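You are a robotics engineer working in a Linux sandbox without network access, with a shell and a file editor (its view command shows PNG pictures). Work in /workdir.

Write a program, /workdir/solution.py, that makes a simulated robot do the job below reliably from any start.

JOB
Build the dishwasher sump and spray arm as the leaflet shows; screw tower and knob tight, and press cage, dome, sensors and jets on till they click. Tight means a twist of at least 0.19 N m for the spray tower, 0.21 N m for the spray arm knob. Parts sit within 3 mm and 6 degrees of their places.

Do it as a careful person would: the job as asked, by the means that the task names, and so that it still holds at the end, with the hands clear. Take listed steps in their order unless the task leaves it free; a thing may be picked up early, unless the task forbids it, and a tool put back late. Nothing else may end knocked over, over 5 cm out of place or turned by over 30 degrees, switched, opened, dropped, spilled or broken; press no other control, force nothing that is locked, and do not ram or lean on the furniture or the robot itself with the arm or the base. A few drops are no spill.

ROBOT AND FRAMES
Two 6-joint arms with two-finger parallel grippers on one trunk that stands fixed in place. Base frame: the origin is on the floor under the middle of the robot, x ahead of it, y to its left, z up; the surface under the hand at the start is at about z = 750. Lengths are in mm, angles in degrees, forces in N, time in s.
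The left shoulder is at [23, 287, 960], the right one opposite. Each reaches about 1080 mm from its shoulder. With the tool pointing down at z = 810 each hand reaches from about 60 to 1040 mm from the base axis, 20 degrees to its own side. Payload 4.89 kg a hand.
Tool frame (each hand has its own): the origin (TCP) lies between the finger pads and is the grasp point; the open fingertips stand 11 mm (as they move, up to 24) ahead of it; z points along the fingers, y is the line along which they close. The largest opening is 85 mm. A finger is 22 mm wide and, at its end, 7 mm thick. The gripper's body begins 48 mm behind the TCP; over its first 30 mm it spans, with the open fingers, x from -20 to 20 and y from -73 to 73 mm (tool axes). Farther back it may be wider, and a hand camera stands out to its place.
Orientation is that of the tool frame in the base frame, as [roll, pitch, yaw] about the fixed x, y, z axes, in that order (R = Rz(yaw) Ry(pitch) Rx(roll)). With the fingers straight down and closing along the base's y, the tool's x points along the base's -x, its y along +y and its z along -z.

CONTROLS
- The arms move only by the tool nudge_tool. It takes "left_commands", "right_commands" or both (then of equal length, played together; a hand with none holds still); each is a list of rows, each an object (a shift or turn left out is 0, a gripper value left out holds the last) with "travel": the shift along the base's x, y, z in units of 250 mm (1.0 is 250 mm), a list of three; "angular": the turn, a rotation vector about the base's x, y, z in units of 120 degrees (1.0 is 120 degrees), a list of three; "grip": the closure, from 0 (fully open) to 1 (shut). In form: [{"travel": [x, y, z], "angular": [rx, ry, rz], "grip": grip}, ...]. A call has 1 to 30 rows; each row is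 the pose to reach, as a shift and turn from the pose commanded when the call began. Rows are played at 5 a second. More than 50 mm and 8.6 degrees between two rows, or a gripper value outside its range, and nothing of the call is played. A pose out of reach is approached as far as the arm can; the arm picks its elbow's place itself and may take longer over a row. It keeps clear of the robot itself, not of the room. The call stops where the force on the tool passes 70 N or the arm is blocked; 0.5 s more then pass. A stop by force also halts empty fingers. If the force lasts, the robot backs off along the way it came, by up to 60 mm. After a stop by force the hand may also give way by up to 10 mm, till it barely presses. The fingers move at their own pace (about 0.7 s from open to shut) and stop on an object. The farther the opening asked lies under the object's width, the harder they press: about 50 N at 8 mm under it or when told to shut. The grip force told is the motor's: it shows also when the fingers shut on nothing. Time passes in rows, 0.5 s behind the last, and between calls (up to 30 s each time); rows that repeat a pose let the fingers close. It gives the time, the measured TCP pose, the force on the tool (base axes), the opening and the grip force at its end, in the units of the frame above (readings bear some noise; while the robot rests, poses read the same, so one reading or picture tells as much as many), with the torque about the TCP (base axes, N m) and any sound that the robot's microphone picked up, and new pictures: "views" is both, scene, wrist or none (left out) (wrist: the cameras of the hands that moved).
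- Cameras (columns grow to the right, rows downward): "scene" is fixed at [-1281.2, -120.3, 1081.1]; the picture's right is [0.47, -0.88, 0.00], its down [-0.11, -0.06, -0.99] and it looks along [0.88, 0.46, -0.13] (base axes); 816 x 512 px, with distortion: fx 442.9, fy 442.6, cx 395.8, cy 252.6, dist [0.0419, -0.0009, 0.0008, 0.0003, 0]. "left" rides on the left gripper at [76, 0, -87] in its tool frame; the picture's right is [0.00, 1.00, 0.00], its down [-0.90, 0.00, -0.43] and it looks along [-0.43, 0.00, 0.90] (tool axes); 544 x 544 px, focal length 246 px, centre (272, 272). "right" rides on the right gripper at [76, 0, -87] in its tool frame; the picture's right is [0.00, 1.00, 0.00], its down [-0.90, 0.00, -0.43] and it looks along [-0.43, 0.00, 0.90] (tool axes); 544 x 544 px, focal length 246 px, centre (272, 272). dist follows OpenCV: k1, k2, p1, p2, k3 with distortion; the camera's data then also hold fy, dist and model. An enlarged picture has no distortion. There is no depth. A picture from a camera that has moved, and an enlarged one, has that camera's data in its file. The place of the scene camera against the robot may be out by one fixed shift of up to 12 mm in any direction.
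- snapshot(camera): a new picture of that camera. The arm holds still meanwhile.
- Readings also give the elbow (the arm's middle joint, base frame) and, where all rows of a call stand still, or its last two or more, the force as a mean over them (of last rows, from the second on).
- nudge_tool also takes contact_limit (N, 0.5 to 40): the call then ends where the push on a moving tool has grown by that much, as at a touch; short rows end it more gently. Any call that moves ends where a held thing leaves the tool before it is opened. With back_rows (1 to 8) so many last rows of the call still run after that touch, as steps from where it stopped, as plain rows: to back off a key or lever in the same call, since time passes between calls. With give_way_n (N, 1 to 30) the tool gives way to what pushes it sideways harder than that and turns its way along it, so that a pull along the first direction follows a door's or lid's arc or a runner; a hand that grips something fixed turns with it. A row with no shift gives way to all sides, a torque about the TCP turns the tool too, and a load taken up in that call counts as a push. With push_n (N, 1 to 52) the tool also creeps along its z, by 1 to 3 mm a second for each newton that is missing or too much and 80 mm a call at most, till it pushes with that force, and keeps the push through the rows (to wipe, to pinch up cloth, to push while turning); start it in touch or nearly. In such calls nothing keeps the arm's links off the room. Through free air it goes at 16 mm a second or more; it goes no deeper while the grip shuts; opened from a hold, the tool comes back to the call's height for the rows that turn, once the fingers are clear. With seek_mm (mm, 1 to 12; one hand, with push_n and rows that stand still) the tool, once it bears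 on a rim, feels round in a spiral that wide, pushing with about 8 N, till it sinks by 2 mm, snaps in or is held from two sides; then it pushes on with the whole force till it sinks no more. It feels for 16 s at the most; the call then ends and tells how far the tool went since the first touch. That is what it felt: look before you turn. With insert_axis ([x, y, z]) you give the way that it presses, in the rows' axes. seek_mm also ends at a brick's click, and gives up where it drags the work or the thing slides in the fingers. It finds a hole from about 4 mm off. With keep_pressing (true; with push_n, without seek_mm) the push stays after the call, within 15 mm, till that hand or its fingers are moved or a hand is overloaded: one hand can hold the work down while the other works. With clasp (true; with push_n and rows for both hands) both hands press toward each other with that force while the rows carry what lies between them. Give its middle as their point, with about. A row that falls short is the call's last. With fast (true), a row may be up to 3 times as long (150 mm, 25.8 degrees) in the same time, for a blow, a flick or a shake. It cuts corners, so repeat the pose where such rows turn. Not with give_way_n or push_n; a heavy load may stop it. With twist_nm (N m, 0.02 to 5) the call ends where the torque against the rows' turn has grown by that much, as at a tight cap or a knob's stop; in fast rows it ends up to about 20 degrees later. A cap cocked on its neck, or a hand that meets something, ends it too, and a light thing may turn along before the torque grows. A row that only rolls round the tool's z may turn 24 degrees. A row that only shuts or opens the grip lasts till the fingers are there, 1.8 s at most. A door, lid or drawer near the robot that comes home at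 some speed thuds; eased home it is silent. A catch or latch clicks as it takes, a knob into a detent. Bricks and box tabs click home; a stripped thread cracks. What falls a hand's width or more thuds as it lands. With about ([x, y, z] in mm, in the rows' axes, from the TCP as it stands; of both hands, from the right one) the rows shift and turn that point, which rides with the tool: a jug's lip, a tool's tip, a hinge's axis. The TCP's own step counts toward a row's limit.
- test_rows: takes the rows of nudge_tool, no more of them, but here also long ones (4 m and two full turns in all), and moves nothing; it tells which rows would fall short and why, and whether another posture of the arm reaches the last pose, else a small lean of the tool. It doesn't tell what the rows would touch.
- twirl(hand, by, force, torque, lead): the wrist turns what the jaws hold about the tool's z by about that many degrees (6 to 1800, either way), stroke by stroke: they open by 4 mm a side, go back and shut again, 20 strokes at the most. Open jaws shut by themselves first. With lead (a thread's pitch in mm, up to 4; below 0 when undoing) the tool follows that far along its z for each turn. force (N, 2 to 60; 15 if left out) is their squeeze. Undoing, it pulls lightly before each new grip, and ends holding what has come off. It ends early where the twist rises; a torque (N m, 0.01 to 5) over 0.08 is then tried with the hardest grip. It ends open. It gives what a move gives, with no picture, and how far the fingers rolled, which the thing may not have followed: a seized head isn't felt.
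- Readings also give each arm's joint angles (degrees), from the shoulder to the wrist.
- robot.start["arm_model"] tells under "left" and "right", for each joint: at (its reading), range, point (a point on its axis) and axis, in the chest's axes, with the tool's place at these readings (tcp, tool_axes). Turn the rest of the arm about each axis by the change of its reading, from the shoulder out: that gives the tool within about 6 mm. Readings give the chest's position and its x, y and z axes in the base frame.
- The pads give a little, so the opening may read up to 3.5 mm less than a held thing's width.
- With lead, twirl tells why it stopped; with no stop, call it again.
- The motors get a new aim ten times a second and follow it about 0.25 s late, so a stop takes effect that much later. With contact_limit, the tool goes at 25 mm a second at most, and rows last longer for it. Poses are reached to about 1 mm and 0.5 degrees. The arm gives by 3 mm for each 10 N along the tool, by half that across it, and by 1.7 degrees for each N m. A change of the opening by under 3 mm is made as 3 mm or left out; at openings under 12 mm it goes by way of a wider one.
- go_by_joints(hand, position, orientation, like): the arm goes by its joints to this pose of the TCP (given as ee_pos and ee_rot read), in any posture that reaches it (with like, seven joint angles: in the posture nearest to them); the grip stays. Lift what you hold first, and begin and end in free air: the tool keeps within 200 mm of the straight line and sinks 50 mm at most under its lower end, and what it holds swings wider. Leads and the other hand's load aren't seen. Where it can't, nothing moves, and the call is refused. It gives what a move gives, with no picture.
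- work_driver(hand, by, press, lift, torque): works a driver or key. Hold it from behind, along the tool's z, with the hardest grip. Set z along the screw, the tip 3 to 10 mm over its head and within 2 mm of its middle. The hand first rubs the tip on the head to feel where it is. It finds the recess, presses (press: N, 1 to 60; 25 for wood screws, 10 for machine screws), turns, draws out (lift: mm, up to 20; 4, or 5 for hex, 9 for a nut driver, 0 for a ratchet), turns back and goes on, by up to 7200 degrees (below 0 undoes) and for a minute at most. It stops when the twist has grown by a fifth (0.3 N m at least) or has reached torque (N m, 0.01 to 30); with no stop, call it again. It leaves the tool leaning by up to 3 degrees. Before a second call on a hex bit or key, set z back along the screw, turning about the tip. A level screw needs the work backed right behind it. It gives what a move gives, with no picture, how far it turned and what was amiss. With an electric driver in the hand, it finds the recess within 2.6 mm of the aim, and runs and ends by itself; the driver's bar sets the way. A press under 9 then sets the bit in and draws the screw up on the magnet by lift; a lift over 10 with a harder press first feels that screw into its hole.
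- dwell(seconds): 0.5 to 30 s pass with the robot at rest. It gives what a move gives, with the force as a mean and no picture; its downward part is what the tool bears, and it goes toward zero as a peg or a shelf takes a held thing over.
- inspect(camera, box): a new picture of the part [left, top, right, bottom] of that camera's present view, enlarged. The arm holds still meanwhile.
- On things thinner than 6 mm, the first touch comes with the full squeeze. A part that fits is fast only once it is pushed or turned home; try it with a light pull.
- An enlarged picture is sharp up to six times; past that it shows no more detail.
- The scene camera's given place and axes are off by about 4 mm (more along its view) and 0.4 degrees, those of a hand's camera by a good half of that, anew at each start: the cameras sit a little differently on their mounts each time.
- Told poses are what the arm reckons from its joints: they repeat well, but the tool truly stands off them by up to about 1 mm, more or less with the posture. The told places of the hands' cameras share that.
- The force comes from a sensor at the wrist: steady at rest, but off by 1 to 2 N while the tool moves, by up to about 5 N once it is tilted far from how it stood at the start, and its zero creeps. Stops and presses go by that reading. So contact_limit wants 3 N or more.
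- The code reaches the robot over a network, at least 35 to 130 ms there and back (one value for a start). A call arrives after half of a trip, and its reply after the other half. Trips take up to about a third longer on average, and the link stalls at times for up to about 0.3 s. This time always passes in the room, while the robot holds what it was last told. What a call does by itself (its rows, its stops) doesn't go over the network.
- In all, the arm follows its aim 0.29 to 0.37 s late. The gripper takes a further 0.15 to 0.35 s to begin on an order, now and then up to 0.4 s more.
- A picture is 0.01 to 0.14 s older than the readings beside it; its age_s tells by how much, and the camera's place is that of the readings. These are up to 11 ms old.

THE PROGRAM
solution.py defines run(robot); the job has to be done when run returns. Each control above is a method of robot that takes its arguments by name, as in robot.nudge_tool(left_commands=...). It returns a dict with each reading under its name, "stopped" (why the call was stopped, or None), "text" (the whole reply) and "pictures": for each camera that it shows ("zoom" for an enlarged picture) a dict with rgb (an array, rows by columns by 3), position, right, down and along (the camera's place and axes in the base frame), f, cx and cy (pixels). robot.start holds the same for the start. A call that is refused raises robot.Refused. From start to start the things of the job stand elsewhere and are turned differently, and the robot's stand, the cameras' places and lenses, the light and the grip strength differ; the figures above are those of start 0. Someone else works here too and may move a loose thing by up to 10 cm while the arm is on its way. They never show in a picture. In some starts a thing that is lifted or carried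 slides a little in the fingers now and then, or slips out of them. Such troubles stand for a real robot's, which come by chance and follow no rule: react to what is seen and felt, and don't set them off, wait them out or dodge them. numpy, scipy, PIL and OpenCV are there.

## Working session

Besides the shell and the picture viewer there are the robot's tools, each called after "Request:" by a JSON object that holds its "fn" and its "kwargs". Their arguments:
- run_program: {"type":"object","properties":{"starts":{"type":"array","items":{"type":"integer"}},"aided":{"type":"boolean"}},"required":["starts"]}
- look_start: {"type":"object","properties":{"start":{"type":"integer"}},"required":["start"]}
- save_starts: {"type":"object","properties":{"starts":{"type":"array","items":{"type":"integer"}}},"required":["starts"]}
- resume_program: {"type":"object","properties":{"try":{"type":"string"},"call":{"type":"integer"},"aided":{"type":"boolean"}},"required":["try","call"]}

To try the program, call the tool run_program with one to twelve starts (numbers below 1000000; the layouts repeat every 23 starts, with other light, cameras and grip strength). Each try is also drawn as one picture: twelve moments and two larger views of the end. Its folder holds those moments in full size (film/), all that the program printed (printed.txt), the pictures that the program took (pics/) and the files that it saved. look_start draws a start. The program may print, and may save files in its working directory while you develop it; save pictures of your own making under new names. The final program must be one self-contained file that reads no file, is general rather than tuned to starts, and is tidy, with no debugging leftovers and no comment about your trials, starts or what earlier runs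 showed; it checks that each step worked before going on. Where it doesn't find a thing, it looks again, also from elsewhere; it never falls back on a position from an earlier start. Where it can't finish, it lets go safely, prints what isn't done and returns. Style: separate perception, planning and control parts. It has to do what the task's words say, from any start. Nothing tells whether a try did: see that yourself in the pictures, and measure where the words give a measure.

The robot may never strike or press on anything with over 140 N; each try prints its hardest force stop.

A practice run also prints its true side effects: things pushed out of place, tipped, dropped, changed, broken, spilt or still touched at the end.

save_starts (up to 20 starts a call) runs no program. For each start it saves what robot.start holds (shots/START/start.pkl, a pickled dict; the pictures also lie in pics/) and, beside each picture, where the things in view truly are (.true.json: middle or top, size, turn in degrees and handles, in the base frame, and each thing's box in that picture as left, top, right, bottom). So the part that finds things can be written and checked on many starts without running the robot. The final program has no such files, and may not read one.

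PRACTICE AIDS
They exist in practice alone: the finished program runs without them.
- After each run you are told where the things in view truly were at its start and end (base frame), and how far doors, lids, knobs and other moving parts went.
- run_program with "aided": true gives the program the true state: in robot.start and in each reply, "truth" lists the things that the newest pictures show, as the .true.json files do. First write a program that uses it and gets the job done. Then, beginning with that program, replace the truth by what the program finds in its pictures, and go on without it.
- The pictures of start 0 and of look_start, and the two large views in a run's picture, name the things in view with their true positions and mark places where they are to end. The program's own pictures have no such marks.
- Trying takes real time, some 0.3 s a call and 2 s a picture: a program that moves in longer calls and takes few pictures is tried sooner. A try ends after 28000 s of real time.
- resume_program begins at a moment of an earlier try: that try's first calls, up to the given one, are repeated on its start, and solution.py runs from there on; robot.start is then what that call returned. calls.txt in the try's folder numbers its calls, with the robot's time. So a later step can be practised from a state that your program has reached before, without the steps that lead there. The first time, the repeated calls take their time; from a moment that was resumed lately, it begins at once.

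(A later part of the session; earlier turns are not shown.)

```bash
cd /workdir; ls runs | tail -30; cat show.py; cat t45.py; cat t50.py; cat exp_drop.py; cat dev_log.py
```

```text
036_start126
036_start128
036_start130
036_start131
036_start132
036_start137
037_start138
037_start139
037_start140
037_start141
037_start142
037_start143
037_start144
037_start145
037_start146
037_start154
037_start155
037_start158
038_start160
038_start161
038_start162
038_start163
038_start164
038_start165
038_start166
038_start167
038_start168
038_start169
038_start170
038_start171
"""show.py RUN n1 n2 ... : overlays of logged views -> tmp/o.png"""
from vis import *
from d_scene import *
import sys,glob
def load_views(run):
    f=open(glob.glob(f'/workdir/runs/{run}*/views.pkl')[0],'rb'); V={}
    while True:
        try: l=pickle.load(f)
        except EOFError: return V
        V[l['n']]=l
def scene_of(S):
    sc=Scene(Body(HOUSING,S['frame'])); sc.housing.pose=S['H']; sc.wall=S['wall']
    sc.trays={k:Body(TRAY,p) for k,p in S['trays'].items()}; sc.holders=[Body(HOLDERS[k][0],p) for k,p in S['holders']]
    for p,(st,pose,mount,turned) in zip(sc.parts,S['parts']): p.state,p.body,p.mount=st,None if pose is None else Body(p.kind.shape,pose),mount
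    return sc
def get(l):
    l['pic']['rgb']=cv2.imdecode(l['pic']['jpg'],1)[...,::-1].copy(); return view_of(l),scene_of(l['state'])
if __name__=='__main__':
    V=load_views(sys.argv[1]); ims=[]; args=[a for a in sys.argv[2:] if a[0]!='-']; ns=[]
    for a in args: ns+=list(range(int(a.split(':')[0]),int(a.split(':')[-1])+1))
    ns=[n for n in ns if n in V]
    for n in ns:
        v,sc=get(V[n]); ims.append(bgr(v) if '-r' in sys.argv else overlay(v,[b for b in sc.bodies() if v.depth(b.middle)>20],1,flip=True))
    sheet(ims,'tmp/o.png',min(len(ims),3 if len(ims)<=6 else 4),500 if len(ims)<=6 else 380,ns)
"""t45.py run:n:key:halfwidth ... large crops round the TRUE place"""
from show import *
A=[];L=[]
for a in sys.argv[1:]:
    r,n,key,h=a.split(':'); r=r if '_' in r else '037_start'+r; l=load_views(r)[int(n)]; v,sc=get(l)
    t=[t for t in l['truth'] if key in t['name']]
    if not t: print(a,'not in view'); continue
    t=t[0]; c=np.array(t['centre']); print(a,t['name'],carry(inverse(sc.housing.pose),c).round(),t.get('tilt'),round(v.focal/v.depth(c),1))
    px=v.project(c); h=float(h)*v.focal/v.depth(c); s=360/(2*h)
    M=np.array([[-s,0,180+s*px[0]],[0,-s,180+s*px[1]]]); A.append(cv2.warpAffine(v.rgb[...,::-1],M,(360,360),flags=cv2.INTER_CUBIC)); L.append(a)
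sheet(A,'tmp/o.png',min(4,len(A)),360,L)
from show import *
V=load_views(sys.argv[1]); last=None
for n,l in V.items():
    for t in l['truth'] or []:
        if sys.argv[2] in t['name']:
            s=(tuple(np.round(np.array(t['centre'])/3)),t['tilt'],t['yaw']//3)
            if s!=last: print(n,l['call'],t['centre'],t['yaw'],t['tilt'],'tool',origin(l['tool']).round(),l['side'])
            last=s
import random as _random
_travel = Worker.travel
_DROP = {}
def travel(self, target, opening=None):
    part, hand, sc = self.part, self.hand, self.scene
    if 'rng' not in _DROP:
        rng = _DROP['rng'] = _random.Random(round(float(origin(sc.frame).sum()) * 100))
        small = [i for i, p in enumerate(sc.parts) if not p.kind.shape.wide]
        _DROP['which'] = set(rng.sample(small, DROPS)) | {i for i, p in enumerate(sc.parts) if p.kind.shape.wide and rng.random() < WIDE}
        note('will drop', [sc.parts[i].kind.name for i in sorted(_DROP['which'])])
    if part and sc.parts.index(part) in _DROP['which'] and np.linalg.norm((origin(target) - origin(hand.aim))[:2]) > 80:
        _DROP['which'].remove(sc.parts.index(part))
        way = self.planner.route(hand.aim, target, hand.opening, part.body)
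        poses = [q for a, b in zip([hand.aim, *way], way) for q in hand.linkage.between(a, b, 30, 8) + [b]]
        k = _DROP['rng'].randint(4, min(len(poses) - 1, 18))
        poses = (poses + [poses[-1]] * 3)[:k + 3]
        rows = hand.commands(poses)
        for row in rows[hand.side + '_commands'][k - 1:]: row['grip'] = float(np.clip(1 - (self.grip.width + 10) / 85, 0, 1))
        reply = hand.robot.nudge_tool(**rows); hand.read(reply); hand.aim = hand.pose
        hand.set_opening(0)
        note('DROPPED', part.kind.name, k, carry(inverse(sc.frame), origin(hand.pose)))
        _DROP['watch'] = [part.kind.name, 2]
        self.check_load()
    return _travel(self, target, opening)
Worker.travel = travel
_look2 = Hand.look
def look(self, *a):
    v = _look2(self, *a); w = _DROP.get('watch')
    if w and w[1]:
        key = {'ball': 'check ball', 'float': 'overfill', 'spray arm': 'lower spray arm', 'bearing ring': 'bearing'}.get(w[0], w[0].split()[0])
        T = [(t['name'], carry(inverse(DEV['job'].scene.frame), np.array(t['centre'])), t.get('tilt')) for t in DEV.get('truth') or [] if key in t['name']]
        note('LANDED', T); w[1] -= 1
    return v
Hand.look = look
_persist2 = Job.persist
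def persist(self, what, step, *a):
    try: return _persist2(self, what, step, *a)
    except Failure as f:
        if not (a and isinstance(a[0], Part)) or a[0] in (self.scene.arm, *self.scene.jets) or a[0].kind.name in ('tower', 'knob') or a[0].state == 'held': raise
        print('SKIPPED', what, f); a[0].state = 'skipped'; a[0].mount = None
Job.persist = persist
Job.TRIES = 6
DROPS, WIDE = 5, 0.4
import pickle, time, os
np.set_printoptions(precision=1, suppress=True, linewidth=250)
DEV = dict(job=None, calls=0, pending=None, n=0, t=0)
def _fmt(x):
    if isinstance(x, (float, np.floating)): return f'{x:.2f}'
    if isinstance(x, (tuple, list)): return '(' + ' '.join(map(_fmt, x)) + ')'
    return str(x)
_print = print
def print(*a, quiet=False):
    with open('notes.txt', 'a') as f: _print(*a, file=f)
    if not quiet and not str(a[0]).endswith('looking again'): _print(*a)
def note(*things): print(f'  [{DEV["calls"]} p{DEV["n"]}]', *map(_fmt, things), quiet=True)
def _state(job):
    sc = job.scene
    return dict(H=sc.housing.pose, frame=sc.frame, wall=sc.wall, back=sc.back, trays={k: b.pose for k, b in sc.trays.items()},
        holders=[(k, b.pose) for k, b in zip(sc.trays, sc.holders)], busy=set(job.busy),
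        parts=[(p.state, p.body and p.body.pose, p.mount, p.turned) for p in sc.parts],
        cams={k: (h.camera.mount, h.camera.grey, h.aim) for k, h in job.hands.items()},
        held={k: (w.part and sc.parts.index(w.part), w.grip and vars(w.grip), w.seen) for k, w in job.workers.items()})
def _restore(job, S):
    job.use_scene(Scene(Body(HOUSING, S['frame']))); sc = job.scene; sc.housing.pose = S['H']; sc.wall = S['wall']; job.busy = S['busy']
    sc.trays = {k: Body(TRAY, p) for k, p in S['trays'].items()}; sc.holders = [Body(HOLDERS[k][0], p) for k, p in S['holders']]
    for p, (st, pose, mount, turned) in zip(sc.parts, S['parts']):
        p.state, p.body, p.mount, p.turned = st, None if pose is None else Body(p.kind.shape, pose), mount, turned
    sc.back = S.get('back') or carry(inverse(sc.frame), sc.arm.body.middle)[1] + LEAFLET_GAP
    for k, (m, g, aim) in S['cams'].items(): h = job.hands[k]; h.camera.mount, h.camera.grey, h.aim = m, g, aim
def _flush():
    if DEV['pending'] is None: return
    v, side = DEV['pending']; DEV['pending'] = None; job = DEV['job']
    if not job.scene: return
    with open('views.pkl', 'ab') as f:
        pickle.dump(dict(n=DEV['n'], call=DEV['calls'], side=side, tool=v.tool, opening=v.opening, mount=v.camera.mount, grey=v.camera.grey, state=_state(job), truth=DEV.get('truth'),
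            pic=dict(jpg=cv2.imencode('.jpg', v.rgb[..., ::-1], [1, 95])[1], f=v.focal, cx=v.centre[0] + .5, cy=v.centre[1] + .5)), f)
class _Robot:
    def __init__(s, r):
        s.r = r; s.start = r.start; s.Refused = r.Refused
        global RESUME
        if RESUME:
            now = r.dwell(seconds=0.5)
            RESUME = min(RESUME, key=lambda c: sum(np.linalg.norm(origin(v[2]) - now[k + '_ee_pos']) for k, v in pickle.load(open(f'/workdir/runs/{c[0]}/state{c[1]}.pkl', 'rb'))['cams'].items()))
            first = pickle.load(open(f'/workdir/runs/{RESUME[0]}/start.pkl', 'rb')); DEV['calls'] = RESUME[1] + 1; note('resumed', RESUME)
            s.start = {**first, **{k: v for k, v in now.items() if k.startswith(('left_', 'right_'))}}
        pickle.dump(s.start, open('start.pkl', 'wb'))
    def __getattr__(s, name):
        def call(**k):
            _flush(); DEV['calls'] += 1; rep = getattr(s.r, name)(**k)
            if 'truth' in rep:
                DEV['truth'] = rep['truth']; T = {t['name']: t for t in rep['truth']}; h = T.get('sump housing'); DEV['h'] = h = h or DEV.get('h')
                ys = {n[-5:]: round(wrap(T[n]['yaw'] - h['yaw'])) for n in ('spray tower', 'spray arm knob', 'lower spray arm') if h and n in T and T[n]['centre'][2] > 830}
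                if any(DEV.setdefault('ys', {}).get(k) != v for k, v in ys.items()): DEV['ys'].update(ys); note('TRUE', ys, h['yaw'])
            if name != 'inspect':
                DEV['t'] = rep.get('t', 0)
                for l in rep['text'].split('\n'):
                    if not l.startswith(('t:', 'left_', 'right_', 'chest', 'head pan')) and 'joints allow' not in l and 'as much as was asked' not in l and 'amount asked' not in l and l.strip(): note('>>', l[:230])
            return rep
        return call
_look = Hand.look
def look(self, *a):
    v = _look(self, *a); DEV['n'] += 1; DEV['pending'] = (v, self.side); return v
Hand.look = look
_init = Job.__init__
def init(self, robot): DEV['job'] = self; _init(self, robot)
Job.__init__ = init
_persist = Job.persist
def persist(self, what, step, *a):
    if RESUME and (what == 'looking over the bench' or (a and isinstance(a[0], Part) and (a[0].state == 'done' or a[0].state == 'seated' and a[0].kind.fit == 'jet')) or (what.startswith('making room') and self.scene.arm.state != 'loose') or (a and isinstance(a[0], list) and a[0][0].state == 'done')): return
    print(f'== {what} call {DEV["calls"]} t {DEV["t"]} cpu {time.process_time():.0f}', quiet=True)
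    pickle.dump(_state(self), open(f'state{DEV["calls"]}.pkl', 'wb'))
    return _persist(self, what, step, *a)
Job.persist = persist
_set_up = Job.set_up
def set_up(self):
    if not RESUME: return _set_up(self)
    _restore(self, pickle.load(open(f'/workdir/runs/{RESUME[0]}/state{RESUME[1]}.pkl', 'rb')))
Job.set_up = set_up
_run = run
def run(robot):
    try: _run(_Robot(robot))
    finally: _flush(); print('calls', DEV['calls'], 't', DEV['t'], 'cpu', round(time.process_time()))
```

```bash
cd /workdir; cat runs/038_start161/printed.txt | tail -30; grep -n "==\|DROP\|LAND\|SKIP" runs/038_start161/notes.txt | tail -40
```

```text
SKIPPED dome the dome is nowhere to be seen
Stopped: the spray arm is nowhere to be seen.
Not done: dome, spray arm, knob, orange jet, orange jet, blue jet, blue jet.
calls 847 t 1946.4 cpu 580
1:== calibrating the camera call 3 t 6.1 cpu 3
4:== calibrating the camera call 15 t 32.1 cpu 3
6:== looking over the bench call 28 t 59.8 cpu 4
25:== float call 36 t 84.8 cpu 60
38:  [63 p20] DROPPED float 10 [-69.7 -21.5 123.2]
40:  [66 p21] LANDED ((overfill float [-106.7  -53.2    9.7] 0))
42:  [68 p22] LANDED ((overfill float [-106.7  -53.2    9.7] 0))
56:== ball call 100 t 229.7 cpu 85
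62:  [119 p36] DROPPED ball 13 [-68.5  40.1 132.3]
64:  [122 p37] LANDED ((check ball [-229.6   62.8   16.7] 111))
66:  [124 p38] LANDED ((check ball [-229.6   62.8   16.7] 111))
80:== dome call 160 t 334.7 cpu 108
88:  [178 p52] DROPPED dome 5 [-70.7 -20.9 127.6]
90:  [181 p53] LANDED ((float dome [-258.1 -334.  -733.3] 180))
91:  [183 p54] LANDED ((float dome [-258.1 -334.  -733.3] 180))
93:SKIPPED dome the dome is nowhere to be seen
94:== cage call 263 t 578.1 cpu 136
112:== heat sensor call 299 t 643.1 cpu 137
140:== turbidity sensor call 379 t 818.7 cpu 278
154:== screen call 415 t 870.7 cpu 279
166:== diverter disc call 441 t 917.4 cpu 282
178:== tower call 471 t 965.9 cpu 285
217:== fine filter call 558 t 1138.5 cpu 288
223:  [576 p140] DROPPED fine filter 13 [  0.6 -55.8 181.8]
225:  [579 p141] LANDED ((fine filter [  2.9 -54.8  62.7] 31))
226:  [581 p142] LANDED ((fine filter [  2.9 -54.8  62.7] 31))
249:== coarse filter call 646 t 1313.0 cpu 334
264:== bearing ring call 680 t 1377.3 cpu 337
276:== making room for the knob call 708 t 1415.8 cpu 339
277:== making room for the orange jet call 708 t 1415.8 cpu 339
278:== making room for the orange jet call 708 t 1415.8 cpu 339
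285:== making room for the blue jet call 736 t 1458.3 cpu 340
286:== making room for the blue jet call 736 t 1458.3 cpu 340
287:== spray arm call 736 t 1458.3 cpu 340
293:  [757 p182] DROPPED spray arm 9 [ -1.1  88.6 165.5]
295:  [760 p183] LANDED ((lower spray arm [ -8.8 169.3   9.7] 180))
296:  [762 p184] LANDED ((lower spray arm [ -8.8 169.3   9.7] 180))
```

```bash
cd /workdir; sed -n '/== ball/,/== dome/p' runs/038_start170/notes.txt | cut -c1-200; sed -n '/== bearing ring/,/== making/p' runs/038_start170/notes.txt | cut -c1-200
```

```text
== ball call 60 t 144.6 cpu 62
  [62 p19] grip ball 10.18 (31 30.35 15.00 [ 7.  -0.  29.3])
  [67 p20] home in 0.92 [-0.3  0.   0. ] 0.00
  [71 p21] home in 0.88 [ 0.2 -0.   0. ] 0.00
  [72 p21] gripped 18.90 19 [ 0.3  0.3 -0.1]
  [73 p22] in hand 0.91 0.10 [-0.5 -0.1  0.8] [-0.  0.  0.]
  [76 p22] DROPPED ball 18 [-67.7  39.7 127.8]
ball: it slipped out of the fingers; looking again
  [79 p23] LANDED ((check ball [-67.9  39.8  52.8] 65))
  [79 p23] found ball 0.92 [721.3 -44.4 794.4] 0.00
  [81 p24] LANDED ((check ball [-67.9  39.8  52.8] 65))
  [83 p25] examined 0.94 [721.  -44.6 802.6] 103.37 110 (1503 1502 1503 1503 1503 1503 1503 1502 1503 1499 1504 1501 1503 1503 1503 1503 1505 1502 1502 1503 1503 1502 1504 1504 1505)
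  [89 p28] examined 0.94 [720.7 -44.8 802.9] 88.77 25 (1500 1496 1497 1498 1500 1499 1498 1499 1500 1499 1498)
  [89 p28] grip ball inf None
  [89 p28] grip ball inf None
ball: there was no room for the fingers; looking again
  [96 p31] examined 0.94 [720.9 -44.5 803.1] 105.22 25 (1506 1506 1504 1506 1502 1506 1503 1504 1504 1504 1506)
  [96 p31] grip ball inf None
  [96 p31] grip ball inf None
ball: there was no room for the fingers; looking again
  [103 p34] examined 0.94 [720.9 -44.5 803.1] 105.22 25 (1496 1497 1496 1495 1497 1494 1495 1494 1495 1497 1498)
  [103 p34] grip ball inf None
  [103 p34] grip ball inf None
ball: there was no room for the fingers; looking again
  [110 p37] examined 0.94 [720.5 -44.4 803.7] 105.22 25 (1496 1495 1495 1497 1494 1495 1494 1494 1496 1495 1497)
  [110 p37] grip ball inf None
  [110 p37] grip ball inf None
ball: there was no room for the fingers; looking again
  [117 p40] examined 0.94 [720.8 -44.5 803.4] 100.81 25 (1499 1500 1500 1498 1499 1499 1499 1497 1497 1499 1499)
  [117 p40] grip ball inf None
  [117 p40] grip ball inf None
ball: there was no room for the fingers; looking again
SKIPPED ball ball went wrong 6 times
== dome call 118 t 317.1 cpu 141
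== bearing ring call 502 t 1044.7 cpu 233
  [504 p121] grip bearing ring 1.10 (42 -44.65 0.00 [-0.  -0.  25.1])
  [508 p122] home in 0.78 [-0.2 -0.1  0. ] 0.00
  [515 p123] home in 0.66 [-0.2 -0.1  0. ] 0.00
  [516 p123] gripped 30.00 30 [0.5 1.2 1. ]
  [517 p124] in hand 0.73 0.14 [ 0.2  0.1 -0.2] [-0.1 -0.1  0. ]
  [520 p124] DROPPED bearing ring 11 [  0.   22.4 168.1]
bearing ring: it slipped out of the fingers; looking again
  [523 p125] LANDED ((arm bearing ring [38.6  5.9 41.8] 8))
  [523 p125] found bearing ring 0.59 [620.8 -97.1 789.2] 0.00
  [525 p126] LANDED ((arm bearing ring [38.6  5.9 41.8] 8))
  [527 p127] examined 0.65 [621.7 -96.6 791. ] 8.55 110 (32196 32130 31757 31776 32159 31987 32172 32236 32060 31877 31669 32518 32275 31858 32094 31896 31913 32253 32325 31984 31998 31649 31852 32351
  [533 p130] examined 0.80 [621.4 -96.4 791.6] 8.91 25 (41741 41212 41205 41698 41360 41122 40983 41417 41718 41747 41159)
  [533 p130] grip bearing ring inf None
  [533 p130] grip bearing ring inf None
bearing ring: there was no room for the fingers; looking again
  [540 p133] examined 0.82 [621.4 -96.6 791.5] 8.93 25 (42205 42221 42304 42453 42631 42290 42197 42245 42089 42330 42372)
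  [540 p133] grip bearing ring inf None
  [540 p133] grip bearing ring inf None
bearing ring: there was no room for the fingers; looking again
  [547 p136] examined 0.82 [621.4 -96.6 791.5] 8.77 25 (45080 45059 45173 45309 45531 45486 45420 45366 45211 45184 45471)
  [547 p136] grip bearing ring inf None
  [547 p136] grip bearing ring inf None
bearing ring: there was no room for the fingers; looking again
  [554 p139] examined 0.77 [621.4 -96.6 791.6] 9.18 25 (38320 35565 38595 37622 38124 37515 38957 37734 36836 38187 37954)
  [554 p139] grip bearing ring inf None
  [554 p139] grip bearing ring inf None
bearing ring: there was no room for the fingers; looking again
  [561 p142] examined 0.82 [621.3 -96.3 791.4] 8.69 25 (44895 44713 44842 44753 44744 44738 44613 44690 44717 45016 44346)
  [561 p142] grip bearing ring inf None
  [561 p142] grip bearing ring inf None
bearing ring: there was no room for the fingers; looking again
SKIPPED bearing ring bearing ring went wrong 6 times
== making room for the knob call 562 t 1298.1 cpu 394
```

```bash
cd /workdir; cat src/e_planning.py
```

```text
from d_scene import *  # DEV
# ======================================================================================
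# Planning
# ======================================================================================


def tool_pose(position, yaw, lean=0.0):
    """Tool pose with the fingers down, then leant forward (away from the camera) and turned by yaw."""
    return shift(position) @ turn(Z * yaw) @ turn(-Y * lean) @ FINGERS_DOWN


class Linkage:
    """Kinematics of one arm, from the model that the robot gives."""

    def __init__(self, model, chest):
        real = [index for index, axis in enumerate(model["axis"]) if any(axis)]
        self.at, self.range = np.array(model["at"])[real], np.array(model["range"])[real]
        self.points = carry(chest, np.array(model["point"])[real])
        self.axes = unit(np.array(model["axis"])[real] @ chest[:3, :3].T)
        self.tool = shift(model["tcp"])
        self.tool[:3, :3] = Rotation.from_matrix(np.array(model["tool_axes"]).T).as_matrix()
        self.tool = chest @ self.tool
        self.offset = (origin(self.tool) - self.points[0]) @ self.axes[1] * np.sign(
            self.axes[1] @ np.cross(Z, origin(self.tool) - self.points[0]))

    def bearing(self, position):
        """Direction of the arm's plane when the tool hangs at a position."""
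        x, y, _ = position - self.points[0]
        return math.degrees(math.atan2(y, x) - math.asin(np.clip(self.offset / math.hypot(x, y), -1, 1)))

    def split(self, tool):
        """A tool's turn as its swing away from straight down and its yaw, within the wrist's range."""
        lean = swing(-Z, tool[:3, 2])
        yaw = heading(turn(-lean) @ tool @ FINGERS_DOWN)
        bearing = self.bearing(origin(tool))
        return lean, bearing + wrap(yaw - bearing)

    def between(self, start, end, step, angle_step):
        """Poses along a straight way from one pose to another that the wrist can follow."""
        (lean0, yaw0), (lean1, yaw1) = self.split(start), self.split(end)
        way = origin(end) - origin(start)
        count = math.ceil(max(np.linalg.norm(way) / step,
                              (np.linalg.norm(lean1 - lean0) + abs(yaw1 - yaw0)) / angle_step, 1))
        return [shift(origin(start) + t * way) @ turn(lean0 + t * (lean1 - lean0))
                @ turn(Z * (yaw0 + t * (yaw1 - yaw0))) @ FINGERS_DOWN for t in np.arange(1, count + 1) / count]

    def forward(self, joints):
        pose, points, axes = np.eye(4), [], []
        for point, axis, angle in zip(self.points, self.axes, joints - self.at):
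            points.append(carry(pose, point))
            axes.append(pose[:3, :3] @ axis)
            pose = pose @ turn(axis * angle, point)
        return pose @ self.tool, np.array(points), np.array(axes)

    def reach(self, tool):
        """The places of the joints with the tool at a pose; None if that is not within easy reach."""
        joints = self.at.copy()
        swivel = self.bearing(origin(tool)) - self.bearing(origin(self.tool))
        joints[0] += swivel * self.axes[0][2]
        joints[5] += (self.split(tool)[1] - self.split(self.tool)[1] - swivel) * self.axes[5][2]
        for _ in range(40):
            pose, points, axes = self.forward(joints)
            miss = np.hstack([origin(tool) - origin(pose), 4 * rotation_vector(tool @ inverse(pose))])
            if np.linalg.norm(miss) < 1:
                within = (joints > self.range[:, 0] + 12) & (joints < self.range[:, 1] - 12)
                return points if within.all() and 20 < abs(joints[4]) < 160 else None
            slopes = np.hstack([np.radians(np.cross(axes, origin(pose) - points)), 4 * axes]).T
            step = np.linalg.solve(slopes.T @ slopes + 0.05 * np.eye(6), slopes.T @ miss)
            joints += step / max(1, np.abs(step).max() / 15)
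            joints[2] = max(joints[2], 5)
        return None


def swept_boxes(width, opening, margin):
    """The room that the hand takes as it shuts from an opening to a width, with a margin on its outer sides."""
    shut, wide = hand_boxes(width + 0.8), hand_boxes(opening)
    boxes = np.stack([np.minimum(shut, wide)[..., 0], np.maximum(shut, wide)[..., 1]], axis=-1)
    growth = np.tile([[-margin, margin], [-margin, margin], [0, 1.2]], (len(boxes), 1, 1))
    growth[0:6:2, 1, 1] = growth[1:6:2, 1, 0] = 0
    growth[6:] = (-4, 4)
    return boxes + growth


def rise_over(tool, boxes, points):
    """How far boxes that are lowered from above stop over a tool pose, as they meet the first of some points."""
    up = np.where(abs(tool[2, :3]) < 1e-6, 1e-6, tool[2, :3])
    steps = (carry(inverse(tool), points) / up).T[..., None]
    near, far = np.sort(boxes / up[:, None], axis=-1).T
    enter, leave = (steps - far[:, None]).max(axis=0), (steps - near[:, None]).min(axis=0)
    return leave[enter < leave].max(initial=-math.inf)


def weakness(tool, width, ends):
    """The cost of a grip that has too little of the line between two points well on its pads."""
    x, _, z = carry(inverse(tool), line(*ends, 0.5)[0]).T
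    inset = np.minimum(11 - abs(x), 18.5 - abs(z - fingertip(width) + 18.5))
    length = np.linalg.norm(ends[1] - ends[0])
    held = np.clip(inset / 3, 0, 1).mean() * length
    return 30 * max(0, 1 - held / min(length - 1.5, 11)) ** 2 if held > 2 else math.inf


def resting_leans(shape, pose):
    """The leans of the hand at which a part, held at a pose in the tool frame, can be put down; each with a cost."""
    if abs(pose[1, 2]) > 0.5:
        return [(24 + 4 * math.hypot(pose[0, 2], pose[2, 2]), 0)]
    stand = math.degrees(math.atan2(-pose[0, 2], -pose[2, 2]))
    leans = [(0, stand), (3, stand - math.copysign(shape.tipping / 2, stand)),
             (20, wrap(stand + 90)), (20, wrap(stand - 90)), (45, wrap(stand + 180))]
    return [(cost, lean) for cost, lean in leans if -75 <= lean <= 55]


@dataclass
class Grip:
    """How a part sits in the hand."""
    pose: np.ndarray            # of the part, in the tool frame
    width: float
    opening: float              # to come and to go with
    direct: bool                # whether it can be seated like this; if not, it is put down to be taken anew

    def raised(self, tool, rise):
        """The tool's pose and the grip, when the part is taken higher up."""
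        higher = shift(Z * rise) @ tool
        return higher, replace(self, pose=inverse(higher) @ tool @ self.pose)


class Planner:
    """Finds poses and ways for one arm that keep it clear of all that is in the scene."""

    def __init__(self, scene, linkage, camera):
        self.scene, self.linkage, self.camera = scene, linkage, camera
        self.failed = []

    def rise(self, tool, boxes, points):
        """How much higher than a pose the hand has to stay to be clear of the floor and of some points."""
        corners = carry(tool, corners_of(boxes)).reshape(-1, 3)
        (left, front, low), (right, back, _) = corners.min(axis=0), corners.max(axis=0)
        x, y, z = points.T
        near = points[(z > low) & (x > left) & (x < right) & (y > front) & (y < back)]
        return max(0, rise_over(tool, boxes, near), (self.scene.floor(corners) - corners[:, 2]).max())

    def wall_gap(self, tool, opening, joints=None):
        wall = inverse(self.scene.wall)
        gap = carry(wall @ tool, corners_of(hand_boxes(opening)))[..., 0].min() - 5
        return gap if joints is None else min(gap, (carry(wall, joints[3:])[:, 0] - LINK_RADII).min())

    def is_free(self, tool, opening):
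        """Whether the arm reaches a pose with its links clear of wall, bench, leaflet and trunk."""
        joints = self.linkage.reach(tool) if self.wall_gap(tool, opening) > 0 else None
        if joints is None or self.wall_gap(tool, opening, joints) < 0:
            return False
        links = joints[3:]
        room = np.min([links[:, 2] - self.scene.table - 50, -carry(inverse(self.scene.leaflet.pose), links)[:, 1],
                       np.hypot(*links[:, :2].T) - TRUNK_RADIUS], axis=0)
        return bool((room > LINK_RADII).all())

    def awkwardness(self, tool, yaw):
        """What it costs to be turned away from a yaw, to lean, and to come near a pose that has failed."""
        lean, own = self.linkage.split(tool)
        tried = sum(np.linalg.norm(origin(tool) - origin(pose)) < 15
                    and np.linalg.norm(rotation_vector(tool @ inverse(pose))) < 20 for pose in self.failed)
        return abs(wrap(own - yaw)) / 150 + np.linalg.norm(lean) / 15 + 3 * tried

    def route(self, start, end, opening, load=None):
        """Corners of a way: up, across at a safe height and clear of the wall, and down. The load is a held body."""
        boxes = hand_boxes(opening)
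        if load:
            points = carry(inverse(start), load.points)
            boxes = np.vstack([boxes, [np.column_stack([points.min(axis=0), points.max(axis=0)])]])
        boxes += (-8, 8)
        height = min(start[2, 3], end[2, 3])
        corners = [shift(Z * (height - pose[2, 3])) @ pose for pose in (start, end)]
        lack = -min(self.wall_gap(pose, opening, self.linkage.reach(pose))
                    for pose in self.linkage.between(*corners, 60, 15))
        if lack > 3:
            corners[1:1] = [shift(self.scene.wall[:3, 0] * (lack + 5)) @ pose for pose in corners]
        poses = [pose for pair in zip(corners, corners[1:]) for pose in self.linkage.between(*pair, 15, 8)]
        points = self.scene.obstacles(load)
        lowest = min(carry(pose, corners_of(boxes))[..., 2].min() for pose in poses)
        rise = max(self.scene.table + TRAVEL_HEIGHT - lowest, *(self.rise(pose, boxes, points) for pose in poses))
        floors = [start[2, 3], *[height] * (len(corners) - 2), end[2, 3]]
        return [shift(Z * max(rise, floor - height)) @ pose for pose, floor in zip(corners, floors)] + [end]

    def cheapest(self, tools, yaw, boxes, points, opening, most, limit=math.inf):
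        """Of some tool poses the free one that costs least, if under a limit: its cost, the pose, and its rise."""
        best = (limit, None, 0)
        for cost, tool in sorted(((self.awkwardness(tool, yaw), tool) for tool in tools), key=lambda pair: pair[0]):
            if cost >= best[0]:
                break
            rise = self.rise(tool, boxes, points)
            cost += 4 * rise / most
            if rise <= most and cost < best[0] and self.is_free(shift(Z * rise) @ tool, opening):
                best = (cost, tool, rise)
        return best

    def sighting(self, point, height, yaw, slant, lean):
        """The tool pose with the camera at a height over a point, and set back from it by a slant."""
        tool = tool_pose(point + height * (Z - ring(1, yaw)[0] * math.tan(math.radians(slant))), yaw, lean)
        return shift(-tool[:3, :3] @ origin(self.camera.mount)) @ tool

    def eased(self, tool, point):
        """A pose swung about a point toward the shoulder, as far as it takes to be within easy reach."""
        axis = unit(np.cross(Z, self.linkage.points[0] - point))
        poses = (turn(axis * angle, point) @ tool for angle in range(0, 45, 5))
        return next((pose for pose in poses if self.linkage.reach(pose) is not None), tool)

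    def viewpoint(self, point, height, radius, opening, slant=0, yaw=None):
        """A free tool pose that is as near to such a sighting as can be; None if there is none."""
        yaw = self.scene.forward if yaw is None else yaw
        lean = slant - np.clip(34 - math.degrees(math.atan2(radius, height)), 5, 20) if slant > 20 else 0
        tools = [self.sighting(point, height, angle, slant + extra, lean + extra)
                 for angle in yaw + np.arange(0, 360, 15) for extra in ((0, 10) if lean else (0, -15, 15, -30))]
        boxes = hand_boxes(opening) + (-12, 12)
        _, tool, rise = self.cheapest(tools, yaw, boxes, self.scene.obstacles(), opening, 120)
        return None if tool is None else shift(Z * rise) @ tool

    def put(self, grip, poses, points, yaw, most, limit=math.inf):
        """Of some poses for a held part, the one that suits the hand best, as `cheapest` gives it."""
        boxes = swept_boxes(grip.width, grip.opening, 1.2)
        return self.cheapest([pose @ inverse(grip.pose) for pose in poses], yaw, boxes, points, grip.opening, most, limit)

    def seat(self, part, grip, points, most):
        """How to bring a held part to its place."""
        home, kind = self.scene.home(part), part.kind
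        yaw = self.scene.forward
        if kind.fit == "screw":
            yaw = self.linkage.bearing(origin(home)) + STROKE
        if kind.fit == "jet":
            yaw = heading(home) + 180 * (part.place[0] < 0)
        first = 0 if kind.period else yaw - self.linkage.split(home @ inverse(grip.pose))[1]
        poses = [home @ turn(Z * angle) for angle in first + np.arange(0, 360, kind.period or 15)]
        return self.put(grip, poses, points, yaw, most)

    def free_spots(self, part, points):
        """The places of the nearer tray that lie farthest from some points, and from the spray arm to come."""
        if part in (self.scene.knob, *self.scene.jets):
            points = np.vstack([points, self.scene.overhang(part)])
        points = np.vstack([points, *map(origin, self.failed)])
        tray = self.scene.trays[self.scene.side_of(part.body.middle)]
        spots = grid(120, 10) + Z * TRAY_FLOOR
        spots = carry(tray.pose, spots[(abs(spots[:, :2]) < TRAY_SIZE / 2 - 30).all(axis=1)])
        room = np.array([room_at(place, points) for place in spots])
        return [spots[index] for index in peaks(room, spots, 9, 25) if room[index] > part.kind.shape.radius + 8]

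    def can_right(self, kind, pose, points):
        """Whether a part that lies at a pose can be taken there at a slant, as it has to be to stand it up."""
        hold = kind.holds[0]
        tool = tool_pose(carry(pose, Z * (hold.low + hold.high) / 2), heading(pose @ turn(Y * 90)), 45)
        tool = tool @ shift(-Z * fingertip(hold.width))
        return self.rise(tool, swept_boxes(hold.width, hold.width + 8, 4), points) < 4 \
            and self.is_free(tool, hold.width + 8)

    def set_down(self, part, grip, spots, points, limit=math.inf):
        """How to put a held part down on a free spot: upright if it can be, else so that it can be stood up next."""
        shape, best = part.kind.shape, (limit, None, 0)
        for penalty, lean in resting_leans(shape, grip.pose):
            pose = tool_pose((0, 0, 0), self.scene.forward, lean) @ grip.pose
            pose = shift(-carry(pose, shape.middle)) @ pose
            pose = shift(-Z * carry(pose, shape.points)[:, 2].min()) @ pose
            for extra, place in zip(penalty + np.arange(len(spots)) / 4, spots):
                if extra + abs(lean) / 15 < best[0]:
                    poses = [shift(place) @ turn(Z * angle) @ pose for angle in range(0, 360, 30)]
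                    poses = [pose for pose in poses if tilt(pose) < 45 or self.can_right(part.kind, pose, points)]
                    cost, tool, rise = self.put(grip, poses, points, self.scene.forward,
                                                5 if tilt(pose) > 45 else 2, best[0] - extra)
                    best = best if tool is None else (cost + extra, tool, rise)
        return best

    def holds(self, part):
        """The ways to set the pads on a part: its pose, the width, the line of contact, how low to reach, the yaws."""
        kind, pose = part.kind, part.body.pose
        if part.upright or tilt(pose) > 168:
            pose = turn(swing(pose[:3, 2], Z if part.upright else -Z), part.body.middle) @ pose
        along = math.degrees(math.atan2(pose[1, 2], pose[0, 2]))
        for hold in kind.holds:
            ends = carry(pose, [(*hold.at, hold.low), (*hold.at, hold.high)])
            if hold.closing is not None:
                closing = pose @ turn(Z * hold.closing)
                yaws = [heading(closing) - 90, heading(closing) + 90] if abs(closing[2, 0]) < 0.2 else []
            elif abs(pose[2, 2]) > 0.999:
                yaws = self.scene.forward + np.arange(0, 360, 15)
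            else:
                yaws = [along, along + 180]
            yield pose, hold.width, ends, ends[:, 2].min() - 7 * math.hypot(*pose[:2, 2]), yaws
        for closing in along + np.arange(-30, 31, 15) if abs(pose[2, 2]) < 0.6 else ():
            spread = (carry(pose, kind.solid) - part.body.middle) @ ring(1, closing)[0]
            middle = part.body.middle + ring(1, closing)[0] * (spread.min() + spread.max()) / 2
            if np.ptp(spread) < FULL_OPENING - 15:
                yield pose, np.ptp(spread), [middle - 5 * Z, middle + 3 * Z], middle[2] - 7, closing + np.array([-90, 90])

    def grips(self, part, direct):
        """Tool poses at a part, the cheapest first, each with the least cost to come, a grip and a line of contact."""
        leans, slides = (-7, 7, *range(-45 if direct else -75, 46, 15)), (0, -4, 4, -8, 8)
        if direct and part.kind.fit == "screw":
            leans, slides = (0,), (0,)
        options, makeshifts = [], [hold.width for hold in part.kind.holds[1:]]
        for pose, width, ends, lowest, yaws in self.holds(part):
            for yaw, lean, slide in itertools.product(yaws, leans, slides):
                tool = tool_pose(np.mean(ends, axis=0), yaw, lean) @ shift(0, 0, 6 - fingertip(width))
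                corner = carry(tool, [(x, 0, fingertip(width)) for x in (-11, 11)])[:, 2].min()
                tool = shift(slide * ring(1, yaw)[0] + Z * (lowest - corner)) @ tool
                cost = self.awkwardness(tool, self.scene.forward) + abs(slide) / 5 + 8 * (width in makeshifts)
                to_come = abs(lean) / 15 if direct else min(
                    (penalty + abs(rest) / 15 for penalty, rest in resting_leans(part.kind.shape, inverse(tool) @ pose)),
                    default=math.inf)
                options += [(cost + (6 - play) / 2, to_come, tool, ends,
                             Grip(inverse(tool) @ pose, width, min(width + 2 * play, FULL_OPENING), direct))
                            for play in (6, 4, 2.5)]
        return sorted(options, key=lambda option: option[0] + option[1])

    def best_grip(self, part, direct):
        """The tool's pose and the grip to take a part with, to seat it or else to put it down; None if there is none."""
        points = self.scene.obstacles(part.body)
        spots = [] if direct else self.free_spots(part, points)
        best, least, seats = None, math.inf, {}
        for cost, to_come, tool, ends, grip in self.grips(part, direct):
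            if cost + to_come >= least:
                break
            if self.wall_gap(tool, grip.opening) < 0:
                continue
            boxes = swept_boxes(grip.width, grip.opening, 2.5)
            rise = max(self.rise(tool, boxes, points), self.rise(tool, boxes, carry(tool @ grip.pose, part.kind.solid)))
            tool, grip = grip.raised(tool, rise)
            if cost + to_come + weakness(tool, grip.width, ends) >= least or not self.is_free(tool, grip.opening):
                continue
            if direct:
                key = (grip.opening, *grip.pose[:3, 0 if part.kind.period else 2:].round(1).ravel())
                extra, seat, rise = seats[key] = seats.get(key) or self.seat(part, grip, points, 30)
                choices = [(extra + (rise - lift), *grip.raised(tool, lift))
                           for lift in np.linspace(max(0, rise - 3.5), rise, 3)]
            else:
                extra, seat, _ = self.set_down(part, grip, spots, points, least - cost)
                choices = [(extra, tool, grip)]
            for extra, tool, grip in choices if seat is not None else ():
                if cost + extra + weakness(tool, grip.width, ends) < least:
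                    best, least = (tool, grip), cost + extra + weakness(tool, grip.width, ends)
        note("grip", part.kind.name, least, best and (best[1].opening, self.linkage.split(best[0])[1], np.linalg.norm(self.linkage.split(best[0])[0]), origin(best[1].pose)))  # DEV
        return best

    def square_grip(self, part):
        """Like `best_grip`, for a wide part that rests at a slant: the hand comes square to its face."""
        hold, pose = part.kind.holds[0], part.body.pose
        points, opening = self.scene.obstacles(part.body), hold.width + 12
        for height in hold.low + fingertip(hold.width) + np.array([1.5, 4, 7]):
            tools = [pose @ tool_pose((*hold.at, height), hold.closing + side) for side in (-90, 90)]
            _, tool, _ = self.cheapest(tools, self.scene.forward, swept_boxes(hold.width, opening, 1.5), points, opening, 1)
            if tool is not None:
                return tool, Grip(inverse(tool) @ pose, hold.width, opening, True)
        return None

    def taking(self, part, to_seat):
        """How to take a loose part: so that it can be seated, if that is wanted and can be done, else to put it down."""
        if part.kind.shape.wide and tilt(part.body.pose) > 3:
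            return self.square_grip(part)
        return to_seat and part.upright and self.best_grip(part, True) or self.best_grip(part, False)

    def shoving(self, part):
        """The pose from which the shut fingers can push a cramped part toward the housing, and the way; or None."""
        scene, middle = self.scene, part.body.middle
        points, steps = scene.obstacles(part.body), np.linspace(0, 1, 12)
        points = points[np.linalg.norm((points - middle)[:, :2], axis=1) < 200]
        bearings = heading(scene.trays[scene.side_of(middle)].pose) + np.arange(0, 360, 15)
        for bearing in sorted(bearings, key=lambda angle: ring(1, angle)[0] @ (middle - origin(scene.frame)))[:12]:
            ahead = ring(1, bearing)[0]
            behind = ahead * (((part.body.points - middle) @ ahead).min() - 19) - 3 * Z
            way = ahead * SHOVE
            if min(room_at(middle + step * way, points) for step in steps[2:]) < part.kind.shape.radius - 1:
                continue
            tools = [tool_pose(middle + behind + slide * np.cross(Z, ahead), bearing + 180, lean) @ shift(-Z * fingertip(0))
                     for slide in (0, -4, 4, -8, 8) for lean in (0, 15, 30)]
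            passed = np.vstack([part.body.points, *(points - step * way for step in steps)])
            _, tool, rise = self.cheapest(tools, scene.forward, swept_boxes(0, 1, 2), passed, 0, 5)
            if tool is not None:
                return shift(Z * rise) @ tool, way
        return None

    def pressing(self, part):
        """The tool's pose with the fingertips on a part that is home, and their opening."""
        height, opening, closing = part.kind.press
        tool = tool_pose(Z * (height + fingertip(opening)), closing - 90)
        grip = Grip(inverse(tool), opening, opening, True)
        return self.seat(part, grip, self.scene.obstacles(part.body), 2)[1], opening

    def screw_grip(self, part, yaw):
        """The tool's pose to take a part on its thread, with the wrist at a yaw."""
        kind, hold, home = part.kind, part.kind.holds[0], origin(self.scene.home(part))
        height = kind.rest * max(0, 1 - part.turned / kind.thread) + hold.low + 0.5 + fingertip(hold.width)
        return tool_pose(home + Z * height, self.linkage.bearing(home) + yaw)

    def blade_grip(self, side, angle):
        """The tool's pose to take that blade of the mounted spray arm which stays on one side in a turn by an angle."""
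        hold, arm = BLADE_HOLD, self.scene.arm
        middle = -90 * SIDES[side] - angle / 2
        yaw = middle + wrap(heading(arm.body.pose) - middle, 180)
        place = Z * (hold.low - 2 + fingertip(hold.width)) + hold.at[0] * ring(1, yaw)[0]
        return tool_pose(origin(self.scene.home(arm)) + place, yaw + 180)
```

```bash
cd /workdir; for s in 166 171; do echo "#### $s"; sed -n '/== knob/,$p' runs/038_start$s/notes.txt | grep -v "stroke\|home in\|in hand\|grip\|drive\|inserted" | cut -c1-170 | awk '/== orange jet/{skip=1} /== pressing the jets/{skip=0} !skip' ; done
```

```text
#### 166
== knob call 716 t 1487.4 cpu 277
  [732 p175] TRUE {'tower': -155, ' knob': -74, 'y arm': -80} -135.00
  [733 p175] TRUE {'tower': -155, ' knob': 28, 'y arm': -80} -135.00
  [734 p176] housing 0.59 [-0.5 -0.   0. ] -135.09
  [735 p176] TRUE {'tower': -155, ' knob': 29, 'y arm': -80} -135.00
  [736 p177] housing 0.47 [-0.1 -0.4  0. ] -135.15
  [737 p177] TRUE {'tower': -155, ' knob': 28, 'y arm': -80} -135.00
  [743 p177] TRUE {'tower': -155, ' knob': -130, 'y arm': -80} -135.00
  [744 p177] TRUE {'tower': -155, ' knob': 88, 'y arm': -80} -135.00
  [747 p178] housing 0.52 [ 0.8 -0.3  0. ] -135.28
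  [747 p178] seated 0.75 [-0.3 -0.5  0. ] -0.00
  [758 p178] TRUE {'tower': -155, ' knob': -70, 'y arm': -80} -135.00
  [759 p178] TRUE {'tower': -155, ' knob': 148, 'y arm': -80} -135.00
  [770 p178] TRUE {'tower': -155, ' knob': -10, 'y arm': -80} -135.00
  [771 p178] TRUE {'tower': -155, ' knob': -152, 'y arm': -80} -135.00
  [778 p178] TRUE {'tower': -155, ' knob': 51, 'y arm': -80} -135.00
  [779 p178] TRUE {'tower': -155, ' knob': -91, 'y arm': -80} -135.00
  [786 p178] TRUE {'tower': -155, ' knob': 111, 'y arm': -80} -135.00
  [787 p178] TRUE {'tower': -155, ' knob': 17, 'y arm': -80} -135.00
  [791 p179] housing 0.58 [-0.1  0.5  0. ] -135.20
  [791 p179] arm 0.59 [  0.3   0.3 -79.9] [-0.2  0.4 -0. ]
  [802 p179] TRUE {'tower': -155, ' knob': 16, 'y arm': -80} -135.00
  [803 p179] TRUE {'tower': -155, ' knob': 14, 'y arm': -81} -135.00
  [804 p179] TRUE {'tower': -155, ' knob': 12, 'y arm': -81} -135.00
  [805 p179] TRUE {'tower': -155, ' knob': 10, 'y arm': -81} -135.00
  [806 p179] TRUE {'tower': -155, ' knob': 8, 'y arm': -82} -135.00
  [807 p179] TRUE {'tower': -155, ' knob': 6, 'y arm': -82} -135.00
  [808 p179] TRUE {'tower': -155, ' knob': 5, 'y arm': -83} -135.00
  [809 p180] tighten [15. 18. 25. 28. 36. 41. 46.] [-2.7  3.2  7.8] 
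  [810 p180] TRUE {'tower': -155, ' knob': 4, 'y arm': -83} -135.00
== setting the spray arm straight call 812 t 1698.7 cpu 287
  [815 p181] housing 0.57 [-0.3 -0.   0. ] -135.10
  [815 p181] arm 0.61 [  0.3   0.3 -82.7] [-0.5  0.4 -0.1]
  [828 p181] TRUE {'tower': -155, ' knob': 5, 'y arm': -83} -135.00
  [829 p181] TRUE {'tower': -155, ' knob': -3, 'y arm': -90} -135.00
  [830 p181] TRUE {'tower': -155, ' knob': -10, 'y arm': -97} -135.00
  [831 p181] TRUE {'tower': -155, ' knob': -17, 'y arm': -105} -135.00
  [832 p181] TRUE {'tower': -155, ' knob': -25, 'y arm': -112} -135.00
  [833 p181] TRUE {'tower': -155, ' knob': -32, 'y arm': -119} -135.00
  [834 p181] TRUE {'tower': -155, ' knob': -39, 'y arm': -127} -135.00
  [835 p181] TRUE {'tower': -155, ' knob': -46, 'y arm': -134} -135.00
  [836 p181] TRUE {'tower': -155, ' knob': -53, 'y arm': -141} -135.00
  [837 p181] TRUE {'tower': -155, ' knob': -60, 'y arm': -149} -135.00
  [838 p181] TRUE {'tower': -155, ' knob': -67, 'y arm': -155} -136.00
  [839 p181] TRUE {'tower': -154, ' knob': -71, 'y arm': -159} -139.00
  [840 p181] TRUE {'tower': -155, ' knob': -76, 'y arm': -165} -141.00
  [841 p181] TRUE {'tower': -155, ' knob': -80, 'y arm': -168} -145.00
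  [841 p181] turned -97.28 [ 1.5 27.3] 1.50
  [842 p181] TRUE {'tower': -155, ' knob': -80, 'y arm': -169} -145.00
  [847 p182] housing 0.32 [0.5 0.7 0. ] -133.75
  [847 p182] arm 0.55 [  0.3  -0.  179.6] [ 0.8  0.2 -0.2]
== pressing the jets call 959 t 1961.2 cpu 312
  [961 p213] housing 0.27 [-0.   0.1  0. ] -132.90
  [961 p213] housing 0.62 [3.3 2.7 0. ] -144.99
  [961 p213] arm 0.56 [  -0.3   -0.  -169.2] [ 0.5  0.1 -0.1]
  [969 p213] jets [1.6 0.3] 0 (904.80 905.20)
  [970 p213] jets [6.1 5.5] 0 (904.70 905.00)
  [971 p213] jets [9.4 9.9] 0 (904.60 904.80)
  [972 p213] jets [14.2 13.8] 0 (904.40 904.80)
  [973 p213] jets [18.1 19.6] 0 (904.40 904.00)
  [974 p213] >> heard: snap, snap
  [974 p213] jets [21.3 22.1] 2 (903.40 903.30)
== pressing the jets call 975 t 2005.6 cpu 321
  [979 p214] housing 0.68 [0.1 0.1 0. ] -145.24
  [979 p214] arm 0.56 [  -0.2   -0.  -169. ] [ 0.5  0.2 -0.1]
  [983 p214] jets [1.4 1.7] 0 (904.70 904.90)
  [984 p214] jets [7.1 6.5] 0 (904.50 904.70)
  [985 p214] jets [10.9 11.1] 0 (904.50 904.60)
  [986 p214] jets [14.8 14.4] 0 (904.40 904.40)
  [987 p214] jets [19.9 19.4] 0 (904.30 904.20)
  [988 p214] TRUE {'tower': -155, ' knob': -80, 'y arm': -170} -145.00
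  [988 p214] >> heard: snap, snap
  [988 p214] jets [22.1 23. ] 2 (903.10 903.50)
== setting the spray arm straight call 989 t 2050.0 cpu 329
  [993 p215] housing 0.68 [-0.2 -0.   0. ] -145.29
  [993 p215] arm 0.58 [  -0.2   -0.  -169.3] [ 0.5  0.3 -0.3]
  [1008 p215] TRUE {'tower': -155, ' knob': -82, 'y arm': -172} -147.00
  [1009 p215] TRUE {'tower': -155, ' knob': -85, 'y arm': -175} -149.00
  [1009 p215] turned -10.74 [ 2.2 25.4] 2.16
  [1010 p215] TRUE {'tower': -155, ' knob': -85, 'y arm': -176} -149.00
  [1011 p215] TRUE {'tower': -155, ' knob': -85, 'y arm': -175} -149.00
  [1015 p216] housing 0.39 [1.2 1.2 0. ] -144.30
  [1015 p216] arm 0.55 [  0.4  -0.  179.8] [ 0.5 -0.3 -0.4]
All parts are fitted.
calls 1018 t 2131.2 cpu 342
#### 171
== knob call 803 t 1700.6 cpu 486
  [820 p211] TRUE {'tower': -88, ' knob': -60, 'y arm': -80} -132.00
  [821 p211] TRUE {'tower': -88, ' knob': 43, 'y arm': -80} -132.00
  [822 p212] housing 0.61 [0.1 0.4 0. ] -132.12
  [824 p213] housing 0.51 [ 0.1 -0.1  0. ] -132.19
  [831 p213] TRUE {'tower': -88, ' knob': -115, 'y arm': -80} -132.00
  [832 p213] TRUE {'tower': -88, ' knob': 103, 'y arm': -80} -132.00
  [835 p214] housing 0.48 [-0.   0.2  0. ] -131.91
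  [835 p214] seated 0.73 [-0.6 -0.6  0. ] 0.00
  [842 p214] TRUE {'tower': -88, ' knob': -56, 'y arm': -80} -132.00
  [843 p214] TRUE {'tower': -88, ' knob': 162, 'y arm': -80} -132.00
  [850 p214] TRUE {'tower': -88, ' knob': 5, 'y arm': -80} -132.00
  [851 p214] TRUE {'tower': -88, ' knob': -137, 'y arm': -80} -132.00
  [858 p214] TRUE {'tower': -88, ' knob': 66, 'y arm': -80} -132.00
  [859 p214] TRUE {'tower': -88, ' knob': -77, 'y arm': -80} -132.00
  [870 p214] TRUE {'tower': -88, ' knob': 125, 'y arm': -80} -132.00
  [871 p214] TRUE {'tower': -88, ' knob': 23, 'y arm': -80} -132.00
  [875 p215] housing 0.58 [ 0.3 -0.6  0. ] -132.08
  [875 p215] arm 0.56 [  0.4  -0.3 100.4] [-0.2  0.2 -0.1]
  [886 p215] TRUE {'tower': -88, ' knob': 22, 'y arm': -80} -132.00
  [887 p215] TRUE {'tower': -88, ' knob': 20, 'y arm': -80} -132.00
  [888 p215] TRUE {'tower': -88, ' knob': 19, 'y arm': -81} -132.00
  [889 p216] tighten [37. 40. 46.] [-4.  -1.   7.8] 
== setting the spray arm straight call 892 t 1898.8 cpu 496
  [895 p217] housing 0.58 [-0.4  0.1  0. ] -132.05
  [895 p217] arm 0.57 [ 0.3 -0.3 99. ] [-0.3  0.3 -0.1]
  [912 p217] TRUE {'tower': -88, ' knob': 11, 'y arm': -88} -132.00
  [913 p217] TRUE {'tower': -88, ' knob': 4, 'y arm': -96} -132.00
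  [914 p217] TRUE {'tower': -88, ' knob': -3, 'y arm': -103} -132.00
  [915 p217] TRUE {'tower': -88, ' knob': -11, 'y arm': -111} -132.00
  [916 p217] TRUE {'tower': -88, ' knob': -18, 'y arm': -118} -132.00
  [917 p217] TRUE {'tower': -88, ' knob': -25, 'y arm': -125} -132.00
  [918 p217] TRUE {'tower': -88, ' knob': -33, 'y arm': -133} -132.00
  [919 p217] TRUE {'tower': -88, ' knob': -40, 'y arm': -140} -132.00
  [920 p217] TRUE {'tower': -88, ' knob': -47, 'y arm': -148} -132.00
  [921 p217] TRUE {'tower': -88, ' knob': -55, 'y arm': -155} -132.00
  [922 p217] TRUE {'tower': -88, ' knob': -59, 'y arm': -160} -135.00
  [923 p217] TRUE {'tower': -88, ' knob': -63, 'y arm': -164} -139.00
  [924 p217] TRUE {'tower': -89, ' knob': -67, 'y arm': -168} -142.00
  [924 p217] turned -99.01 [ 2.2 28.9] 2.15
  [925 p217] TRUE {'tower': -88, ' knob': -67, 'y arm': -168} -143.00
  [930 p218] housing 0.30 [0.9 0.6 0. ] -131.80
  [930 p218] arm 0.58 [-0.   0.   0.4] [ 0.3 -0.2  0.1]
== pressing the jets call 1059 t 2188.6 cpu 529
  [1061 p256] housing 0.32 [0.7 0.7 0. ] -131.87
  [1061 p256] arm 0.54 [ 0.  -0.1  0.3] [-0.  -0.7  0.2]
  [1069 p256] jets [-0.2  0.1] 0 (905.50 905.80)
  [1070 p256] jets [3.7 3.6] 0 (905.30 904.80)
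  [1071 p256] jets [9.1 8.8] 0 (905.20 904.70)
  [1072 p256] jets [12.9 13.2] 0 (905.10 904.40)
  [1073 p256] >> heard: snap
  [1073 p256] jets [16.9 18.1] 1 (905.10 903.60)
  [1074 p256] jets [22.1 22.7] 1 (904.80 903.60)
  [1075 p256] >> heard: snap
  [1075 p256] jets [25.1 29.2] 2 (904.00 903.30)
== pressing the jets call 1076 t 2231.3 cpu 536
  [1080 p257] housing 0.26 [-0.3  0.   0. ] -132.78
  [1080 p257] housing 0.61 [2.8 2.  0. ] -142.15
  [1080 p257] arm 0.56 [ 0.  -0.2 10.5] [-0.2 -0.5  0. ]
  [1084 p257] jets [-0.   1.5] 0 (905.50 905.40)
  [1085 p257] jets [3.8 5.2] 0 (905.30 904.90)
  [1086 p257] jets [ 9.5 11.2] 0 (905.10 904.60)
  [1087 p257] jets [13.3 15.2] 0 (905.10 904.40)
  [1088 p257] jets [18.5 19.8] 0 (904.70 904.30)
  [1089 p257] >> heard: snap, snap
  [1089 p257] jets [21.6 23. ] 2 (904.10 903.40)
== setting the spray arm straight call 1090 t 2275.2 cpu 544
  [1094 p258] housing 0.66 [-0.2  0.1  0. ] -142.98
  [1094 p258] arm 0.54 [-0.   0.1 11.2] [-0.1 -0.3 -0.3]
  [1109 p258] TRUE {'tower': -88, ' knob': -67, 'y arm': -169} -143.00
  [1110 p258] TRUE {'tower': -88, ' knob': -69, 'y arm': -171} -145.00
  [1111 p258] TRUE {'tower': -88, ' knob': -72, 'y arm': -174} -148.00
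  [1111 p258] turned -11.24 [ 1.1 26.4] 1.08
  [1117 p259] housing 0.35 [1.9 0.2 0. ] -142.44
  [1117 p259] arm 0.56 [-0.  -0.  -0.1] [ 0.5 -0.7 -0.3]
All parts are fitted.
calls 1119 t 2352.6 cpu 556
```

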